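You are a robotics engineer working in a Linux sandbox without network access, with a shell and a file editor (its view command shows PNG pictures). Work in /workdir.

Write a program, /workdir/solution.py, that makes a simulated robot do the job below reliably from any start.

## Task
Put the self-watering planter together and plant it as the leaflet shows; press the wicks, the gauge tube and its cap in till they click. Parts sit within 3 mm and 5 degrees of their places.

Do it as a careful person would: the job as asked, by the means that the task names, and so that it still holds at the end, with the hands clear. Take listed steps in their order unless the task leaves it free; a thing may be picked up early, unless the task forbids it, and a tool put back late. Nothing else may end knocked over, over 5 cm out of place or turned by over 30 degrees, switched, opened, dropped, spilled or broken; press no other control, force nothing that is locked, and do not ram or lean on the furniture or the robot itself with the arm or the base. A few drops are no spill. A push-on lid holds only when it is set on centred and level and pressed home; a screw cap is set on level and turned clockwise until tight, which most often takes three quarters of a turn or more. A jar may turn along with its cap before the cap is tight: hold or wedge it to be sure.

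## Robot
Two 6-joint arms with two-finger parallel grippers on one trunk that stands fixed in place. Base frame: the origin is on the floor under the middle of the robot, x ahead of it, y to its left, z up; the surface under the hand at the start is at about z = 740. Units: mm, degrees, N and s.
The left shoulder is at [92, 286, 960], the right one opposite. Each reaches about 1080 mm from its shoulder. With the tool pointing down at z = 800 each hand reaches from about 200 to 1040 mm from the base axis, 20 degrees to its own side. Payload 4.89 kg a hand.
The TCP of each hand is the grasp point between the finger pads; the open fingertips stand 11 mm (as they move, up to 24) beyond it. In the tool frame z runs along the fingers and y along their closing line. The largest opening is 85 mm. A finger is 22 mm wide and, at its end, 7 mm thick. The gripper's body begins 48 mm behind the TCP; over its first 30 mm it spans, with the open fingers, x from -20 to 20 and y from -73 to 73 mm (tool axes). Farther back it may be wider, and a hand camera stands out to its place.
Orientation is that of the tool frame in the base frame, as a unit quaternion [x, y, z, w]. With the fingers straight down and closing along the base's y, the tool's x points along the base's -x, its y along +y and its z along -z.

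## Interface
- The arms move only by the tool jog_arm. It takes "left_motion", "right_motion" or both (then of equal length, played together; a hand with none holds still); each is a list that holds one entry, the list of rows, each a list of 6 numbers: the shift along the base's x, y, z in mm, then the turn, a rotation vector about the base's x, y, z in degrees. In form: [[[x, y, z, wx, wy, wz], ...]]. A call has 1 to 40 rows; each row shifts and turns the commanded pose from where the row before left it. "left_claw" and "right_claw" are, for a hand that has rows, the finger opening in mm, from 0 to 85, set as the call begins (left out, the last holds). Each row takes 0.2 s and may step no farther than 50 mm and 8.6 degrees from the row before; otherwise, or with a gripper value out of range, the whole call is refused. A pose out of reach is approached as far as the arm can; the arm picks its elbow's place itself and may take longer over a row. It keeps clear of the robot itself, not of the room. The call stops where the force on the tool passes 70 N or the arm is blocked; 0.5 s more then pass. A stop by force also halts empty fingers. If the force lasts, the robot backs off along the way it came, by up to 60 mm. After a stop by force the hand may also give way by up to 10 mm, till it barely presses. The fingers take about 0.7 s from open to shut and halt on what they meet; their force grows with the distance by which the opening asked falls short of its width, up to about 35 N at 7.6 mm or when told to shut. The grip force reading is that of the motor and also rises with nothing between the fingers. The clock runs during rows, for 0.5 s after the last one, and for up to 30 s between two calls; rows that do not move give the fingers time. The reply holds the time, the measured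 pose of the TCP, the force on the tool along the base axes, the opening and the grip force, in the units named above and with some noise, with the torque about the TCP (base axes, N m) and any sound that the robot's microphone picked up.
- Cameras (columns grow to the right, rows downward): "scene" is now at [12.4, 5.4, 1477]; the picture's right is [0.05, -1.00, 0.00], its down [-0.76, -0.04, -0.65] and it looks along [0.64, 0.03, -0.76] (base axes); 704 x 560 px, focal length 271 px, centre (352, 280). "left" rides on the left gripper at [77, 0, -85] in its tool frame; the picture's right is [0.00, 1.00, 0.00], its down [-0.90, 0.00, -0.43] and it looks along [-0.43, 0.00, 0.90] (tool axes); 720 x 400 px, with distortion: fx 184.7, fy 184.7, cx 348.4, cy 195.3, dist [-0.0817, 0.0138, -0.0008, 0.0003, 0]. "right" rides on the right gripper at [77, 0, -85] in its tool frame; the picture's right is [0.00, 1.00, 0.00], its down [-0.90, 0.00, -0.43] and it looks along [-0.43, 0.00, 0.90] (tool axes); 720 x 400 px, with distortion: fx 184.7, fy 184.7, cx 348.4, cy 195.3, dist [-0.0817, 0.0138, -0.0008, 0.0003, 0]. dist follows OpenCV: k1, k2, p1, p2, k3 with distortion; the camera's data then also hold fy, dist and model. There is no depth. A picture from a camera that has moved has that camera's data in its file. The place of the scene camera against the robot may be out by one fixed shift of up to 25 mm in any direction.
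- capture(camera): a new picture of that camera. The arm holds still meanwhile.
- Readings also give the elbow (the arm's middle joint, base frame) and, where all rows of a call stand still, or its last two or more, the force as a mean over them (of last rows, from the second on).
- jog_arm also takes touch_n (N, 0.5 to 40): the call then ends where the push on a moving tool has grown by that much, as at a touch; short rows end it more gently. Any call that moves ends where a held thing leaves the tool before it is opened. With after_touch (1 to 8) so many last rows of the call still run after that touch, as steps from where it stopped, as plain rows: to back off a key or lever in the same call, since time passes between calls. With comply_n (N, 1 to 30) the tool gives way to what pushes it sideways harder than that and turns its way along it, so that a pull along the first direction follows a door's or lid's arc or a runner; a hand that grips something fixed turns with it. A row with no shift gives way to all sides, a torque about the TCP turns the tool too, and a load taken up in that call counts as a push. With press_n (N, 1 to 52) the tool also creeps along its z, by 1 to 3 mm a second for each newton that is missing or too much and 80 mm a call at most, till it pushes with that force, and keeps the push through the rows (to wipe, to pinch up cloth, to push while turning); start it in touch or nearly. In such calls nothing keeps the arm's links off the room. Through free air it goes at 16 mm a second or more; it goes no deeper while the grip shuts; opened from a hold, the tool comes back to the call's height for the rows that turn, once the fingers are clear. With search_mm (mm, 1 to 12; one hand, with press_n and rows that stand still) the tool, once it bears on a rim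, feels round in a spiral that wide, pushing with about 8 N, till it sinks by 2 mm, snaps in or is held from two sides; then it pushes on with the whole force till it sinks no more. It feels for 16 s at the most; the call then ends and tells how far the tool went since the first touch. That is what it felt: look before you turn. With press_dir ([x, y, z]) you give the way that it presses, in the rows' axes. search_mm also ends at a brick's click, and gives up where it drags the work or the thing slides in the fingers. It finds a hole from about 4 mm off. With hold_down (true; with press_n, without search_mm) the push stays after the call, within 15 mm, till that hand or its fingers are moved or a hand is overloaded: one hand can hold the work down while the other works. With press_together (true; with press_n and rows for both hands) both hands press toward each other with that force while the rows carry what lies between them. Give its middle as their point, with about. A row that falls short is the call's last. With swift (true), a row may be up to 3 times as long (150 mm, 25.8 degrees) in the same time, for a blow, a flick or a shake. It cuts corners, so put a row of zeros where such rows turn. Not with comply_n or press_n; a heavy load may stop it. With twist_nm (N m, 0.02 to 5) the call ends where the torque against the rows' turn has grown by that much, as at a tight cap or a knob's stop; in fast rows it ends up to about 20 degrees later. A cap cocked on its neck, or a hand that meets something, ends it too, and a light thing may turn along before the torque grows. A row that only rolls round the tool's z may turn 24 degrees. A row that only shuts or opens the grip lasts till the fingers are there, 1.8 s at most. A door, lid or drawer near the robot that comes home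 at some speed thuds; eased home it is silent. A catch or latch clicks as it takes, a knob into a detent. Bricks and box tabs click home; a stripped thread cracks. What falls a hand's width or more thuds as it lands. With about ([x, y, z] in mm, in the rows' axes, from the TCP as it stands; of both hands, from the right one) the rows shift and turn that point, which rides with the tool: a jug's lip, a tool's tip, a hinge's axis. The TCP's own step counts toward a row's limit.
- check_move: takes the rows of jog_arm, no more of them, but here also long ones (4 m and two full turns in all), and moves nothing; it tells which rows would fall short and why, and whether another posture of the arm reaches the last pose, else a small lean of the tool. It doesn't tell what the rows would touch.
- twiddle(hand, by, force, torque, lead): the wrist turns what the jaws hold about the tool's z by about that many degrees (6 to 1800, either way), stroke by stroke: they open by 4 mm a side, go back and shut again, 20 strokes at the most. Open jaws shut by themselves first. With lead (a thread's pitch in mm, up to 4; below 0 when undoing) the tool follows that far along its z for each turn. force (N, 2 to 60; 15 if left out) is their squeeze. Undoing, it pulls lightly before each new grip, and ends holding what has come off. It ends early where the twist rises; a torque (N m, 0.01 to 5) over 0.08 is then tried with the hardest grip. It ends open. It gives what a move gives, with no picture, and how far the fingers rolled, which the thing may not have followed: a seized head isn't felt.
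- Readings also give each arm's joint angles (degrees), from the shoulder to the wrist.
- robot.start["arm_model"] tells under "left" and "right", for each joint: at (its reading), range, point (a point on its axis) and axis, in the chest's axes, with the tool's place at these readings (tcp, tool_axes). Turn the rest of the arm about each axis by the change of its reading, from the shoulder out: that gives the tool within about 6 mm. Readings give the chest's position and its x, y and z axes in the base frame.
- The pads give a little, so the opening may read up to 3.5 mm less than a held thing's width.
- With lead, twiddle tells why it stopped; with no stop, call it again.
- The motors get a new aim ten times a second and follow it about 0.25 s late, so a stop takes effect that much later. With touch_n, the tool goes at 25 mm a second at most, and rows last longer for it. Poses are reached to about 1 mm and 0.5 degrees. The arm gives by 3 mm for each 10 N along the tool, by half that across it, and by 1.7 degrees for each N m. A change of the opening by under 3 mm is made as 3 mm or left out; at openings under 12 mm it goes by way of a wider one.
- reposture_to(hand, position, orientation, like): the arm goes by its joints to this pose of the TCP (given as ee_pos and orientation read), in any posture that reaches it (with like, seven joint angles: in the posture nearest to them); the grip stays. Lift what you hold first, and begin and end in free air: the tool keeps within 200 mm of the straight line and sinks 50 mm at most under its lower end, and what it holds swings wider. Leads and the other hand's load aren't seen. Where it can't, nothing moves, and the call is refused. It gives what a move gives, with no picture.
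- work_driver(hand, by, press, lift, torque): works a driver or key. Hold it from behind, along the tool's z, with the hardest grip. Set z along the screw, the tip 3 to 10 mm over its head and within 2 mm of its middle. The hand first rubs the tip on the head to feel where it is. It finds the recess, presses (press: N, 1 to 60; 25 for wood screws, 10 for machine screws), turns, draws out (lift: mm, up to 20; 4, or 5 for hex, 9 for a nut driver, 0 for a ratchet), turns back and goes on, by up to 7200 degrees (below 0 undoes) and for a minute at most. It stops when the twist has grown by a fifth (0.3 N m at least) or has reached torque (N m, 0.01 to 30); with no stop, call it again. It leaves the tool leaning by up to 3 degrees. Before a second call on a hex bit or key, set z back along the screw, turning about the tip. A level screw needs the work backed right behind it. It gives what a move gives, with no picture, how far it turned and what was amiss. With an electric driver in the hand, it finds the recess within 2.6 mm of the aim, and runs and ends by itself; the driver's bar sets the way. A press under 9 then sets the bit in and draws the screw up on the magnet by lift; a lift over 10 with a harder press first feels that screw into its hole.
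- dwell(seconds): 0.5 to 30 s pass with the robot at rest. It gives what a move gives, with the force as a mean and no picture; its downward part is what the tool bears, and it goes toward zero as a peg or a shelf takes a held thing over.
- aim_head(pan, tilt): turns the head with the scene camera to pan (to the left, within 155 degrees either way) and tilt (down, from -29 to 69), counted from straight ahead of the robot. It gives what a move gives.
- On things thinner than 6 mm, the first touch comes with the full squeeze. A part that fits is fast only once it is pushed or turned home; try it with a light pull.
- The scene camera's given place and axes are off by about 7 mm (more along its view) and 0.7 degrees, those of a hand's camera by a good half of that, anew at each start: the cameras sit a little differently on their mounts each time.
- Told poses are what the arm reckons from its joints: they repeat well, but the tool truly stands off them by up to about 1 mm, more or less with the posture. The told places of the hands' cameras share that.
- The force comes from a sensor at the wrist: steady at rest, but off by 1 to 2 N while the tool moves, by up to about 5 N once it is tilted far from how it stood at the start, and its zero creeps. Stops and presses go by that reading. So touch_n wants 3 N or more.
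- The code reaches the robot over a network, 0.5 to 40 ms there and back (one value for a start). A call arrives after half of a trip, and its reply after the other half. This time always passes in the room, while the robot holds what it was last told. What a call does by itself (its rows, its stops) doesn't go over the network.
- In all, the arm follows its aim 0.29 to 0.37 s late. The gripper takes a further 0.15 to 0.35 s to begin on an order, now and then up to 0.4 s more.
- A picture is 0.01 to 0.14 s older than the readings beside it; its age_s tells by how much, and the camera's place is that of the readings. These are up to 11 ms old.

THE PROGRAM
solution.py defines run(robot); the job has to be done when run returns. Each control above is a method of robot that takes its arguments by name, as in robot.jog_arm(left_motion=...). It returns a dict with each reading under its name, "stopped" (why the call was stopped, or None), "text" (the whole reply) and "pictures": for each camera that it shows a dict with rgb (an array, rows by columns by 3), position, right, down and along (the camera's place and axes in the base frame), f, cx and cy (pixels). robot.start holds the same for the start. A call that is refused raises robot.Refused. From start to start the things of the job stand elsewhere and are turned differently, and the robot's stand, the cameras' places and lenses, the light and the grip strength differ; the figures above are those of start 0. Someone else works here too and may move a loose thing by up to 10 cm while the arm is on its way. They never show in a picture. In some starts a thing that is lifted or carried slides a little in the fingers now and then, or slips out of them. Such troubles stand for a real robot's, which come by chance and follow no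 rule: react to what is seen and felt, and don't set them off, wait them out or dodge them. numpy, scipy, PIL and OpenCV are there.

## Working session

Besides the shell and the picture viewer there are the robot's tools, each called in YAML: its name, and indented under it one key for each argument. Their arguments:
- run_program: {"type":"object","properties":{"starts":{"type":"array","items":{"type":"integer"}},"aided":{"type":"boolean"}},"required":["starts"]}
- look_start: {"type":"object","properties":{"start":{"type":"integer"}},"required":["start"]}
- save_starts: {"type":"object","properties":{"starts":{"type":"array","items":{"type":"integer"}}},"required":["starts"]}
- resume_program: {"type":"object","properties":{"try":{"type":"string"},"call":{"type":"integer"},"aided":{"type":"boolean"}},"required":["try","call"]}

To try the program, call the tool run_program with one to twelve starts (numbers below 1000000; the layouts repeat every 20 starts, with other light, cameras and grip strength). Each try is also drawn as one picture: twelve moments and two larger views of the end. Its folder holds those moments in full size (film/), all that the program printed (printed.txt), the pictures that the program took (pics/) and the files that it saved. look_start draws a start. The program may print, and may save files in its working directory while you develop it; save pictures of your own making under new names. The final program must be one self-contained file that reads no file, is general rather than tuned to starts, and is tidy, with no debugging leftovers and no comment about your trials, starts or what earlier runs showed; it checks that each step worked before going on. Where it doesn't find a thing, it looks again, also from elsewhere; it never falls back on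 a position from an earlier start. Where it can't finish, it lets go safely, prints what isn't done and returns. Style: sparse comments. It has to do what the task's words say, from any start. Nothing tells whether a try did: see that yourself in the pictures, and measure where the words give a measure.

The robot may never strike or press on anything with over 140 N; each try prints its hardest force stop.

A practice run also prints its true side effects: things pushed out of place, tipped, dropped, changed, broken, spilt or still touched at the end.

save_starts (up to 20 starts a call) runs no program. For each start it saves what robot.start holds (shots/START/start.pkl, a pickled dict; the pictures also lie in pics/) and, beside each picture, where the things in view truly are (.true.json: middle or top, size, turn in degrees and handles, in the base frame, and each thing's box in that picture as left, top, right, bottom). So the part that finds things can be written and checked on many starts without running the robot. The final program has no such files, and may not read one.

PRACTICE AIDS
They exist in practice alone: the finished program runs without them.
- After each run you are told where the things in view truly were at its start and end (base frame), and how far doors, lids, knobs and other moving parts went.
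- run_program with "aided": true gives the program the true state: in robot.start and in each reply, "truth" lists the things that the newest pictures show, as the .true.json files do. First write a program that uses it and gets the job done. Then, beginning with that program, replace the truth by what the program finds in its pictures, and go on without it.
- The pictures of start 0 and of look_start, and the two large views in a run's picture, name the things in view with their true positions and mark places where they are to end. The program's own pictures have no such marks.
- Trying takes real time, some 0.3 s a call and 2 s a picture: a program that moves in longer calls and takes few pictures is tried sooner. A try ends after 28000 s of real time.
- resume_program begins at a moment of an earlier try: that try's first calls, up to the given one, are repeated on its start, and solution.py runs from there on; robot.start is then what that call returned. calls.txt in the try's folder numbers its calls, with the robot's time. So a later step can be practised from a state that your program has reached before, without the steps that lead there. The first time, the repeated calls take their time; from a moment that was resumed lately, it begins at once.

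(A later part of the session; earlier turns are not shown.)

```bash
cd /workdir; wc -l src/*.py; cat src/h_worker.py
```

```text
  105 src/a_head.py
  133 src/b_view.py
  152 src/c_fit.py
  296 src/d_kinds.py
  174 src/e_scene.py
  163 src/f_arm.py
  149 src/g_plan.py
  296 src/h_worker.py
  148 src/i_job.py
 1616 total


# ---------------------------------------------------------------- looking, taking, setting down

SURVEY = [(470, 330, 1000, 0, 0), (670, 330, 1000, 0, 0), (860, 380, 1000, 0, 0), (770, 70, 1000, 0, 0),
          (620, 100, 980, -90, 0), (560, 60, 960, 0, -25), (560, 90, 980, 90, 0), (470, 60, 980, 0, 0)]
# A root ball is best taken from the side, under leaves that stand out beyond it.
UNDER_LEAVES = [Grip(43, low, -2, 20, claw=43.8, tilts=(tilt,), cost=cost, gentle=True, drop=41 - low)
                for tilt, low, cost in ((45, 29, 0), (34, 30, 8), (-45, 29, 8), (-34, 30, 14))]
SLIM = [Grip(43, 41, 6, 20, claw=43.8, tilts=(0,), gentle=True)] + UNDER_LEAVES
BUSHY = [Grip(47, 41, 6, 16, claw=47.6, tilts=(0,), cost=32, gentle=True)] + UNDER_LEAVES
ROOT_GRIPS = dict(zip(PLANTS, (SLIM, BUSHY, SLIM, BUSHY)))
GRIPS = {
    WICK: [Grip(12, 17.5, 12, 14)], TUBE: [Grip(22.6, 90, 14, 16)], FLOAT: [Grip(11.4, 99, 5, 16)],
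    CAP: [Grip(30.6, 3, 6, 14)], BASKET: [Grip(58.6, 35, 5, 14, claw=54)],
    DECK: [Grip(20.6, 1.2, 4, 18, at=(-27, ROW), yaws=(90, -90), tilts=(0,))],
    **{kind: [Grip(4, 35, 4.5, 14)] for kind in LABELS.values()},
    LYING_WICK: [Grip(12, 1.5, 5, 12, at=(-17, 0), tilts=(0,))],
    LYING_FLOAT: [Grip(15.4, 1.5, 6, 14, at=(-32, 0), tilts=(0,))],
    LYING_BASKET: [Grip(52, 14, 9, 20, claw=47, at=(-11, 0), yaws=(yaw,), tilts=(tilt,))
                   for yaw, tilt in ((0, 14), (180, -14))],
    UPTURNED_BASKET: [Grip(50, 23, 6, 20, claw=45, tilts=(45, -45))],
    LYING_SEEDLING: [Grip(43, 11, 6, 20, claw=43.8, at=(-7, 0), yaws=(yaw,), tilts=(sign * tilt,),
                          cost=(40 - tilt) * 0.6, gentle=True)
                     for yaw, sign in ((0, -1), (180, 1)) for tilt in (40, 25, 0)],
    **{kind: [Grip(56, 1.0, 2, 12, at=(4, 0), tilts=(0,))] for kind in FLAT_LABELS}}
# For a wick that lies far out or hemmed in: end to end, or from the side and askew if need be.
FETCHES = [Grip(38, 1.2, 2, 10, yaws=(90, -90))] + [
    Grip(width, 1.2, 2, 10, at=(x, 0), yaws=(askew, askew + 180), cost=abs(askew) / 7 + abs(x) / 8)
    for askew, width in ((0, 12), (15, 22), (-15, 22), (30, 30), (-30, 30), (45, 35), (-45, 35), (75, 40), (-75, 40))
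    for x in ((0, 14, -14) if abs(askew) < 20 else (0,))]


class Worker:
    def __init__(self, robot):
        self.hands = [Hand(robot, "left"), Hand(robot, "right")]
        self.scene = Scene()
        self.planner = Planner(self.scene, self.hands)

    def survey(self):
        views = []
        for attempt in range(3):
            for hand in self.hands:
                other = self.planner.other(hand)
                other.go(other.home, 45, still=0)
                shots = []
                for x, y, z, yaw, lean in SURVEY:
                    place = [x - 35 * attempt, hand.sign * (y + 25 * attempt), z]
                    hand.go(tool_pose(place, hand.sign * yaw, [0, lean, 0]), 45, claw=85, still=3)
                    shots.append((hand.picture(), hand.pose))
                pictures = [picture for picture, _ in shots]
                hand.mount, hand.white = find_mount(pictures)[0], table_colour(pictures)
                views += [hand.view(*shot) for shot in shots]
            missing = self.scene.read(views)
            if not missing:
                return
        raise Trouble("not found: " + ", ".join(missing))

    def travel(self, hand, goal, claw=None):
        other = self.planner.other(hand)
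        if other.load is None and np.linalg.norm(other.pose.p - other.home.p) > 5:
            other.jog(self.planner.way(other, other.home, 45), still=0)
        if claw is not None:
            hand.claw = claw
        hand.jog(self.planner.way(hand, goal, 30 if hand.load else 45), claw, still=3)

    def views_of(self, place, hand):
        """Pictures of the table round a place, from three sides."""
        outward = unit((place - [60, 420 * hand.sign, 0]) * [1, 1, 0])
        yaw = np.degrees(np.arctan2(outward[1], outward[0]))
        views = []
        for ahead, aside in ((-30, 0), (40, 80), (40, -80)):
            for back in range(0, 300, 30):
                spot = place + outward * (ahead - back) + np.cross(UP, outward) * aside
                pose = tool_pose([spot[0], spot[1], TABLE + (290 if hand.load else 200)], yaw)
                if self.planner.room(hand, pose, 85, enough=25) > 20:
                    self.travel(hand, pose, None if hand.load else 85)
                    views.append(hand.look())
                    break
        return views

    def find_again(self, thing):
        """Looks for a thing that is not where it was, however it may lie now."""
        hand = max(self.hands, key=lambda h: (h.load is not None, h.sign * thing.pose.p[1]))
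        centre, views = thing.pose.p * [1, 1, 0], []
        skip = [t for t in self.scene.things if t is hand.load or t is thing or t.root is thing]
        for offset in ((0, 0, 0), (-120, 0, 0), (60, 150, 0), (60, -150, 0), (-150, 200, 0), (-150, -200, 0)):
            views += self.views_of(centre + offset, hand)
            reach = thing.kind.radius + 210 + np.linalg.norm(offset) / 2
            found = views and self.scene.recognise(thing, Plan(views, centre[:2] - reach, centre[:2] + reach), skip)
            if found:
                thing.kind, pose, thing.on = found
                if thing.kind in (TROUGH, LYING_WICK) and abs(wrap(pose.yaw - thing.pose.yaw)) > 90:
                    pose = half_turn(pose)
                note("found again", thing, thing.kind.upright.rests.index(thing.kind), thing.on, pose.p, thing.pose.p, wrap(pose.yaw - thing.pose.yaw))  #DBG
                thing.lost, thing.loose = False, True
                return self.scene.shift(thing, pose)
        raise Trouble(f"the {thing} is not to be found")

    def undisturbed(self, view, target, checked):
        """Whether the other things in a picture stand where they did; looks for those that don't."""
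        gone = [t for t in self.scene.things if t.on is None and t is not target.root and t not in checked
                and t.kind is not LEAFLET and self.scene.presence(t, view) < 0.12]
        for thing in gone:
            note("gone", thing, thing.pose.p)  #DBG
            checked.append(thing)
            with suppress(Trouble):
                self.find_again(thing)
        return not gone

    def sight(self, thing, view):
        """Corrects the poses of a thing and of what it rests on; False if one had to be searched for."""
        for body in [thing.root] + [thing] * (thing.loose and thing.on is not None):
            firm = np.maximum(body.kind.stiffness, [3, 3, 0, 0, 0, 3 * np.radians(body.kind.radius) ** 2])
            pose, quality = fit(body.kind.edges, body.pose, [view], firm)
            note("  see", body, "q", quality, "by", pose.p - body.pose.p, wrap(pose.yaw - body.pose.yaw))  #DBG
            if quality < 0.25 or apart(pose, body.pose) > 9:
                self.find_again(body)
                return False
            self.scene.shift(body, pose)
        if thing.kind is DECK and thing.fitted:
            pose, quality = fit(DECK_SLOTS, thing.pose, [view], (3, 3, 1e6, 1e8, 1e8, 1e8), (2.5, 2))
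            note("~ slots", quality, thing.root.pose.inv()(pose.p))  #DBG
            if quality > 0.4 and apart(pose, thing.root.pose) < 2.2:
                self.scene.shift(thing, pose)
        return True

    def tell_ends(self, wick):
        """Finds the tapered end of a lying wick, with the camera close over its middle."""
        evidence, checked = 0.0, []
        for attempt in range(6):
            options = [o for hand in self.hands for o in self.planner.overhead(hand, wick.pose.p, 45, 30, attempt * 10)]
            if not options:
                return False
            _, hand, tool = min(options, key=lambda o: o[0])
            for pose in (tool.at_height(wick.pose.p[2] + 145), tool):
                self.travel(hand, pose, 30)
                view = hand.look()
                if not (self.sight(wick, view) and self.undisturbed(view, wick, checked)):
                    break
            else:
                evidence += taper(wick.pose, view)
                note("  taper", evidence, tool.p[2] - TABLE)  #DBG
                if abs(evidence) > 0.7:
                    wick.pose = wick.pose if evidence > 0 else half_turn(wick.pose)
                    return True
        return False

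    def take(self, thing, goal=None, grips=None):
        """Picks a thing up and returns the hand that holds it."""
        checked, tried = [], []
        for _ in range(5):
            usual = ROOT_GRIPS[thing.colour] if thing.kind is SEEDLING else GRIPS[thing.kind]
            score, hand, grip, thing.pose, tool = self.planner.grasp(
                thing, grips or usual, goal if thing.kind is thing.kind.upright else None, tried=tried)
            note("take", thing, thing.pose.p, hand.side, "score", score, "yaw", lean_and_yaw(thing.pose * tool))  #DBG
            if score < -40:
                raise Trouble(f"no way to take the {thing}")
            back = min(thing.kind.height - grip.low + 14, 55 if tool.z[2] > -0.99 else 99)
            self.travel(hand, (thing.pose * tool).backed(max(back + 10, 90)), grip.width + grip.spare)
            view = hand.look()
            if not (self.sight(thing, view) and self.undisturbed(view, thing, checked)):
                continue
            hand.go((thing.pose * tool).backed(back), 12, still=3)
            if not self.sight(thing, hand.look()):
                continue
            if not hand.go(thing.pose * tool, 4, touch_n=7):
                hold = hand.pose.inv() * thing.pose
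                if self.close(hand, grip):
                    hand.load, hand.hold, hand.manner, thing.on = thing, hold, grip, None
                    hand.lift(20, 5, still=0)
                    hand.lift(65, 15)
                    return hand
                hand.grip(grip.width + grip.spare)
            tried.append(hand.pose.R[:, 1])
            hand.go(hand.pose.backed(85), 10)
        raise Trouble(f"could not take the {thing}")

    def close(self, hand, grip):
        """Shuts the fingers; tells whether the thing is between them."""
        if grip.gentle:
            return hand.cradle(grip.claw)
        hand.grip(grip.claw)
        note("  gap", hand.gap, "force", hand.force)  #DBG
        return 8 < hand.gap < 43 if grip in FETCHES else abs(hand.gap - grip.width + 1) < 4

    def inspect(self, hand, view):
        """Measures how the held thing sits in the fingers."""
        thing = hand.load
        rolls = 1e8 if thing.kind.stiffness is ROUND else 30
        pose, quality = fit(thing.kind.edges, hand.pose * hand.hold, [view], (1, 3, 1, 30, 0.3, rolls), (8, 5, 3, 2, 2))
        change = hand.hold.inv() * hand.pose.inv() * pose  #DBG
        note("  held", thing, "q", quality, change.p, turn_between(Pose(), change), "gap", hand.gap)  #DBG
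        if quality > 0.6 and thing.kind not in (SEEDLING, TUBE):
            hand.hold = hand.pose.inv() * pose

    def bring(self, hand, base, place):
        """Carries the held thing over its place on the base, measuring both on the way down."""
        thing, entry = hand.load, SEATS[hand.load.kind].entry
        for _ in range(4):
            score, goal = self.planner.placing(hand, thing, hand.manner, hand.hold, base.pose * place)
            note("bring", thing, "score", score, lean_and_yaw(goal * hand.hold.inv()))  #DBG
            place, tool = base.pose.inv() * goal, goal * hand.hold.inv()
            aside = tool.R @ [-60 if thing.kind is DECK else -30, 10, 0] * [1, 1, 0]
            hovers = [tool.raised(entry + up).moved(aside * share) for up in (75, 55, 35) for share in (1, 0)]
            cargo = hand.hold(thing.kind.cloud)
            self.travel(hand, max(hovers, key=lambda p: min(self.planner.room(hand, p, None, [thing], cargo), 8)))
            for rise in (entry + 75, entry + 30, entry + 9)[thing.kind is not DECK:]:
                view = hand.look()
                self.inspect(hand, view)
                view.hide(hand.pose(hand.hold(thing.kind.cloud)))
                if not self.sight(base, view):
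                    break
                tool = (base.pose * place * hand.hold.inv()).raised(rise)
                over = glide(hand.sign, hand.pose, tool.at_height(hand.pose.p[2] - 5), 10)
                hand.jog(over + glide(hand.sign, over[-1], tool.at_height(min(tool.p[2], over[-1].p[2])), 8), still=3)
            else:
                return base.pose * place
        raise Trouble(f"could not bring the {thing} to the {base}")

    def lower(self, hand, goal):
        """Lowers the held thing into its seat, feeling round while it catches too high.
        What has slid in the fingers is off across their closing line, the more so the longer it hangs."""
        kind, grip = hand.load.kind, hand.manner
        seat, lever = SEATS[kind], grip.low + grip.bite
        goal, closing = goal.raised(grip.drop), (goal * hand.hold.inv()).R[:, 1]
        grid = sorted(((1.4 * (i + j % 2 / 2), 1.2 * j) for i in range(-8, 9) for j in range(-2, 3)),
                      key=lambda g: np.hypot(g[0] / (1 + lever / 45), g[1]))
        hand.clicked, start = False, seat.entry - grip.drop + 6
        for x, y in grid[:1] + grid[:19 if kind is DECK else 36]:
            lean = closing * np.degrees(x * lever / (lever ** 2 + 40 ** 2))
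            target = goal.moved(np.cross(UP, closing) * x + closing * y).turned(lean) * hand.hold.inv()
            hand.go(target.raised(start), 3)
            note("  over", (hand.pose * hand.hold).p - goal.p, turn_between(goal, hand.pose * hand.hold), hand.force)  #DBG
            hand.go(target.raised(-1.5), 1.0, touch_n=4)
            height = hand.pose.p[2] - target.p[2]
            note("  lower", (hand.pose * hand.hold).p - goal.p, turn_between(goal, hand.pose * hand.hold)[2], hand.force)  #DBG
            if height < seat.play:
                return
            start = start if kind is DECK else height + 4
            hand.lift(start - height + 1, 2, still=0)
        raise Trouble(f"the {hand.load} does not go in")

    def press(self, hand, floor):
        """Pushes straight down till it clicks, the tool going no lower than floor."""
        aim = hand.pose.p[2]
        while not hand.clicked and hand.force[2] < 55 and hand.pose.p[2] > floor:
            hand.lift(-2, 1.0)
            aim -= 2
        note("  press", hand.clicked, hand.pose.p[2] - floor, hand.force)  #DBG
        hand.lift(hand.pose.p[2] - aim, 2.0)
        return hand.clicked

    def push_home(self, hand, thing):
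        """Presses on the top of a thing with the fingertips."""
        gap = 0 if thing.kind is WICK else 7
        _, hand, _, pose, tool = self.planner.grasp(thing, [Grip(gap, thing.kind.height, 0, 0)], hands=[hand])
        self.travel(hand, (pose * tool).raised(50), gap)
        hand.go((pose * tool).raised(12), 8, still=3)
        hand.clicked = False
        hand.go((pose * tool).raised(-3), 1.0, touch_n=4)
        note("push", (pose * tool).inv()(hand.pose.p), hand.force)  #DBG
        clicked = self.press(hand, (pose * tool).p[2] - 4)
        hand.lift(60, 10)
        return clicked

    def seated(self, hand, thing):
        """Whether a part shows in its place, from where the hand is or else from straight above."""
        shades, points = SEATS[thing.kind].badge
        top = thing.pose([0, 0, thing.kind.height])
        above = sorted(self.planner.overhead(hand, top, 70, hand.claw), key=lambda o: o[0])
        for tool in [None] * (thing.kind is not SEEDLING) + [option[2] for option in above[::4]]:
            if tool:
                self.travel(hand, tool)
            share = showing([hand.look()], thing.pose(points), shades)
            note("~ badge" if share > 0.6 else "badge", share)  #DBG
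            if share > 0.4:
                return True
        return False

    def set_down(self, hand):
        """Puts the held thing on a free spot of the table."""
        thing = hand.load
        spot = self.planner.free_spot(hand, thing)
        self.travel(hand, (spot * hand.hold.inv()).raised(85))
        hand.go((spot * hand.hold.inv()).raised(8), 12)
        hand.load = None
        hand.go(spot * hand.hold.inv(), 1.0, touch_n=3)
        thing.pose, thing.on, thing.loose = spot, None, True
        self.release(hand)

    def release(self, hand):
        hand.load = None
        hand.grip(hand.gap + (11 if hand.manner.gentle else 8))
        hand.go(hand.pose.backed(20), 4, still=0)
        hand.lift(50, 15, still=3)
```

```bash
cd /workdir; cat src/i_job.py src/g_plan.py
```

```text
# ---------------------------------------------------------------- the job

class Job(Worker):
    def hand_over(self, giver):
        """Passes a thing that was picked up lying to the other hand, which takes it by its top."""
        thing, taker = giver.load, self.planner.other(giver)
        grip, reach = GRIPS[thing.kind][0], giver.hold.R[2]
        across, tilt = unit(reach * [1, 1, 0]), max(np.degrees(np.arcsin(reach[2])), 0)
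        along = spin([giver.sign * tilt, 0, 0]) @ unit([0, -giver.sign, 1])
        down = np.cross(along, [-giver.sign, 0, 0])
        meeting = np.c_[down, np.cross(along, down), along] @ np.array([across, np.cross(UP, across), UP])
        thing.pose = Pose([540, 0, 1005] - along * (grip.low + 3), meeting)
        self.travel(giver, thing.pose * giver.hold.inv())
        self.inspect(giver, giver.look())
        thing.pose = giver.pose * giver.hold
        yaws = [np.degrees(np.arctan2(across[1], across[0])) + 180] if thing.kind.stiffness is ROUND else grip.yaws
        tool = min((grip.tool(yaw, -tilt) for yaw in yaws), key=lambda t: abs(Posture(taker.sign, thing.pose * t).roll))
        taker.go((thing.pose * tool).backed(150), 40, claw=grip.width + 18, still=0)
        for back in (60, 28):
            taker.go((thing.pose * tool).backed(back), 15, still=3)
            pose, quality = fit(thing.kind.edges, thing.pose, [taker.look()], (0.5, 0.5, 0.5, 1e8, 1e8, 1e8))
            note("  meet", quality, thing.pose.inv()(pose.p))  #DBG
            if quality > 0.3 and np.linalg.norm(pose.p - thing.pose.p) < 6:
                thing.pose = pose
        giver.jog([])
        if taker.go(thing.pose * tool, 3, touch_n=6) or not self.close(taker, grip):
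            taker.grip(grip.width + 18)
            taker.go(taker.pose.backed(150), 15)
            raise Trouble(f"the {thing} could not be passed on")
        taker.load, taker.hold, taker.manner, giver.load = thing, taker.pose.inv() * thing.pose, grip, None
        giver.grip(giver.gap + 18)
        giver.go(giver.pose.backed(40), 6, still=0)
        giver.go(giver.pose.backed(110), 30, still=0)
        giver.go(giver.home, 45, still=0)

    def pick_up(self, thing, goal):
        """Takes a thing; one that lies badly is moved to a free spot first."""
        for _ in range(3):
            if thing.kind is LYING_WICK and not (
                    self.tell_ends(thing) and self.planner.grasp(thing, GRIPS[thing.kind])[0] > 5):
                hand = self.take(thing, grips=FETCHES)
            else:
                hand = self.take(thing, goal)
                lying, thing.kind, hand.hold = thing.kind, thing.kind.upright, hand.hold * thing.kind.rest
                if lying is not LYING_SEEDLING:
                    return
            self.set_down(hand)
            self.find_again(thing)
        raise Trouble(f"could not get hold of the {thing}")

    def put(self, hand, station):
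        """Sets the held thing into its seat, lets go, and checks that it is there."""
        thing, seat = hand.load, SEATS[hand.load.kind]
        base = self.scene.one(seat.base)
        goal = self.bring(hand, base, seat.at(station))
        clicked = not seat.snaps
        try:
            self.lower(hand, goal)
            clicked = clicked or self.press(hand, (goal * hand.hold.inv()).p[2] - 2.5)
        except Trouble:
            if hand.load:
                raise
        thing.pose, thing.on, thing.lost, thing.loose = goal.raised(-seat.drop), base, False, False
        self.release(hand)
        if seat.badge and not self.seated(hand, thing):
            thing.lost = True
            raise Trouble(f"the {thing} is not in its place")
        if not (clicked or self.push_home(hand, thing)):
            raise Trouble(f"the {thing} did not click")
        thing.fitted = True

    def holder(self):
        return next((hand for hand in self.hands if hand.load), None)

    def fit_part(self, kind, station, colour=""):
        if not self.holder():
            spare = [t for t in self.scene.things if t.kind.upright is kind and t.colour == colour and not t.fitted]
            goal = self.scene.one(SEATS[kind].base).pose * SEATS[kind].at(station)
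            self.pick_up(min(spare, key=lambda t: (t.lost, t.kind is not kind)), goal)
        if self.holder().manner not in ROOT_GRIPS.get(colour, []) + GRIPS.get(kind, []):
            self.hand_over(self.holder())
        self.put(self.holder(), station)

    def clear(self):
        """Brings the hands up into free air."""
        for hand in self.hands:
            if hand.pose.p[2] < TABLE + 200:
                if hand.load is None:
                    hand.grip(hand.gap + 6)
                hand.lift(min(TABLE + 200 - hand.pose.p[2], 110), 8)

    def recover(self):
        self.clear()
        for thing in self.scene.things:
            if thing.lost:
                self.find_again(thing)

    def leave(self):
        """Sets down what is still held and takes the hands away."""
        with suppress(Trouble):
            self.clear()
        for hand in self.hands:
            with suppress(Trouble):
                if hand.load:
                    self.set_down(hand)
            with suppress(Trouble):
                hand.jog(self.planner.way(hand, hand.home, 45))

    def steps(self):
        rows = list(zip(PLANTS, STATIONS))
        return [("survey", self.survey, ()),
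                *((f"wick {i + 1}", self.fit_part, (WICK, x)) for i, x in enumerate(STATIONS)),
                ("deck", self.fit_part, (DECK, 0)),
                ("tube", self.fit_part, (TUBE, GAUGE)),
                ("float", self.fit_part, (FLOAT, GAUGE)),
                ("cap", self.fit_part, (CAP, GAUGE)),
                *((f"basket {i + 1}", self.fit_part, (BASKET, x)) for i, x in enumerate(STATIONS)),
                *((f"{c} seedling", self.fit_part, (SEEDLING, x, c)) for c, x in rows),
                *((f"{c} label", self.fit_part, (LABELS[c], x, c)) for c, x in rows)]

    def carry_out(self, step, arguments):
        for attempt in range(5):
            try:
                if attempt:
                    self.recover()
                step(*arguments)
                return True
            except Trouble as trouble:
                print(f"Trouble: {trouble}.")
                note("TROUBLE", trouble)  #DBG
                if "to be found" in str(trouble):  #DBG
                    break  #DBG
        return False


def run(robot):
    job = Job(robot)
    steps = job.steps()
    steps = resume(job, steps)  #DBG
    for index, (name, step, arguments) in enumerate(steps):
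        checkpoint(job, name)  #DBG
        if not job.carry_out(step, arguments):
            print("Not done:", ", ".join(s[0] for s in steps[index:]))
            break
    checkpoint(job, "end")  #DBG
    job.leave()


# ---------------------------------------------------------------- grasps and ways

AROUND = range(0, 360, 15)
LEANING = (0, 12, -12, 22, -22, 32, -32, 42, -42)


class Grip:
    """A way to hold a thing: the pads reach down to low and cross its axis bite above their tips.
    Held so, it has to be let go at drop above its seat."""

    def __init__(self, width, low, bite, spare, claw=0.0, at=(0, 0), yaws=(0, 180), tilts=LEANING, cost=0.0,
                 gentle=False, drop=0.0):
        self.width, self.low, self.bite, self.spare = width, low, bite, spare
        self.claw, self.at, self.yaws, self.tilts, self.cost = claw, at, yaws, tilts, cost
        self.gentle, self.drop = gentle, drop

    def tool(self, yaw=0, tilt=0):
        """The tool's pose in the thing's frame."""
        aim = flat(0, 0, yaw, 0) * tool_pose([0, 0, 0], 0, [0, -tilt, 0])
        slant = np.radians(abs(tilt))
        crossing = np.r_[self.at, self.low + self.bite * np.cos(slant) + 11 * np.sin(slant)]
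        shift = aim.R[:, 0] * np.sign(tilt) * min(abs(tilt) / 6, 6)
        return aim.moved(crossing - aim.z * (tip_reach(self.width) - self.bite) + shift * [1, 1, 0])


def spins(kind, pose):
    """The poses that are as good as the given one."""
    return [Pose(pose.p, spin([0, 0, yaw])) for yaw in AROUND] if kind.stiffness is ROUND else [pose]


class Planner:
    def __init__(self, scene, hands):
        self.scene, self.hands = scene, hands

    def other(self, hand):
        return self.hands[hand is self.hands[0]]

    def room(self, hand, pose, gap=None, skip=(), cargo=None, enough=14.0, partner=None):
        """The least clearance of an arm at a pose, or -99 if it can't get there."""
        if not Posture(hand.sign, pose).ok:
            return -99.0
        balls = hand.balls(pose, gap, cargo)
        other = self.other(hand)
        mine, theirs = balls[balls[:, 3] > 0], other.balls(partner or other.home, 85)
        mine, theirs = (np.vstack([b[b[:, 3] > 0], np.r_[p([0, 0, -35]), 70]])
                        for b, p in ((mine, pose), (theirs, partner or other.home)))
        between = np.linalg.norm(mine[:, None, :3] - theirs[:, :3], axis=2) - mine[:, 3:] - theirs[:, 3]
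        return min(self.scene.clearance(balls, skip, enough), between.min() - 10)

    def rate(self, hand, pose, gaps, skip, headroom=90, approach=()):
        """Higher where there is more room round the hand; far below 0 where it would touch."""
        if not Posture(hand.sign, pose.raised(headroom)).ok:
            return -99.0
        tight = min(self.room(hand, pose, gap, skip) for gap in gaps)
        if tight > 0 and pose.z[2] > -0.99:
            tight = min([tight] + [self.room(hand, pose.backed(d), gaps[-1], skip, enough=22) - 8 for d in approach])
        room = self.room(hand, pose.raised(9), gaps[-1], skip) if 0 < tight < 14 else tight
        return room - 10 * max(1 - tight, 0) - abs(Posture(hand.sign, pose).roll) / 90

    def placing(self, hand, thing, grip, hold, goal):
        """The best of the goal's equal poses for a thing held so, with its rating."""
        gaps, headroom = [grip.width + 7], max(SEATS[thing.kind].entry + 35, 70)
        rated = [(self.rate(hand, g.raised(grip.drop) * hold.inv(), gaps, [thing], headroom), g) for g in spins(thing.kind, goal)]
        return max(rated, key=lambda r: r[0])

    def grasp(self, thing, grips, goal=None, hands=None, tried=()):
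        """The best rating, hand, grip, pose of the thing, and tool pose in its frame.
        Closing lines that were tried in vain count for less."""
        best = (-np.inf,)
        poses = spins(thing.kind, thing.pose)
        ways = [(grip.cost + abs(tilt) / 4, grip, tilt) for grip in grips for tilt in grip.tilts]
        for cost, grip, tilt in sorted(ways, key=lambda w: w[0]):
            gaps = (grip.width, grip.width + grip.spare)
            for hand in hands or self.hands:
                bonus = min(hand.sign * thing.pose.p[1] / 200, 0) - cost
                for yaw in grip.yaws if len(poses) == 1 else (0,):
                    if best[0] < 13 + bonus:
                        tool = grip.tool(yaw, tilt)
                        score, pose = max(((self.rate(hand, p * tool, gaps, [thing], approach=(50, 95))
                                            - sum(6 for line in tried if abs(line @ (p * tool).R[:, 1]) > 0.93), p)
                                           for p in poses), key=lambda r: r[0])
                        if goal and score + bonus > best[0]:
                            later = self.placing(hand, thing, grip, tool.inv(), goal)[0]
                            score = min(score, later) + 0.1 * (max(score, later) - 14)
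                        best = max(best, (score + bonus, hand, grip, pose, tool), key=lambda o: o[0])
        return best

    def overhead(self, hand, point, lowest, gap, first_yaw=0):
        """Costs, hand and poses that put the camera straight over a point, as low as there is room."""
        for yaw in range(first_yaw, 360, 30):
            for height in (lowest, lowest + 25, lowest + 55, lowest + 85):
                tool = tool_pose(point + UP * height, yaw)
                tool = tool.moved((tool.p - tool(hand.mount.p)) * [1, 1, 0])
                if all(self.room(hand, p, gap, enough=16) > 15 for p in (tool, tool.at_height(point[2] + 145))):
                    yield height + abs(Posture(hand.sign, tool).roll) / 10 - hand.sign * point[1] / 10, hand, tool
                    break

    def free_spot(self, hand, thing):
        """A pose on the table with much room round it, where the held thing can be laid down."""
        grid = box(np.arange(self.scene.low[0] + 90, 800, 15), np.arange(-250, 500, 15), [TABLE])
        room = np.min([t.distance(grid + UP * z) - z / 2 for t in self.scene.things if t is not thing
                       for z in (5, 40, 70)], 0)
        worth = np.minimum(room, 70) - abs(grid[:, 1] - 200 * hand.sign) / 60 - abs(grid[:, 0] - 550) / 30
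        for spot in grid[np.argsort(-worth)][:200:4]:
            poses = [flat(*spot[:2], yaw) for yaw in AROUND]
            score, pose = max(((self.rate(hand, p * hand.hold.inv(), [hand.gap + 12], [thing]), p) for p in poses),
                              key=lambda r: r[0])
            if score > 9:
                return pose
        raise Trouble("no free spot on the table")

    def way(self, hand, goal, stride):
        """Poses that lead to the goal through free air."""
        start, load = hand.pose, hand.load
        cargo = hand.hold(load.kind.cloud) if load else None

        def room(pose):
            return self.room(hand, pose, None, [load], cargo, 25.0, self.other(hand).pose)

        def drawn_in(pose, by):
            inward = unit((np.array([60, 420 * hand.sign, 0]) - pose.p) * [1, 1, 0])
            return pose.moved(inward * by * (pose.p[0] > 600))

        first, last = room(start), room(goal)
        best = (-np.inf, None)
        top = max(start.p[2], goal.p[2])
        ways = [[]] + [[drawn_in(p, back).at_height(top + up) for p in (start, goal)]
                       for up, back in ((0, 0), (40, 0), (80, 0), (30, 60), (70, 80), (120, 60), (60, 170), (130, 170))]
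        upright = tool_pose([560, 150 * hand.sign, 1040])
        ways += [[w[0], upright, w[1]] for w in ways[1:]]
        for stops in ways:
            stops = [start] + stops + [goal]
            path = [p for a, b in zip(stops, stops[1:]) for p in glide(hand.sign, a, b, 16)]
            slack = np.inf
            for pose in path:
                wanted = min(25, *(r - 2 + np.linalg.norm(pose.p - end.p) / 8 for r, end in ((first, start), (last, goal))))
                slack = min(slack, room(pose) - wanted)
                if slack <= best[0]:
                    break
            if slack > best[0]:
                best = (slack, stops)
            if slack >= 0:
                break
        if best[0] < -15 or last < -50:
            raise Trouble(f"no free way for the {hand.side} hand")
        stops = best[1]
        return [p for a, b in zip(stops, stops[1:]) for p in glide(hand.sign, a, b, stride)]
```

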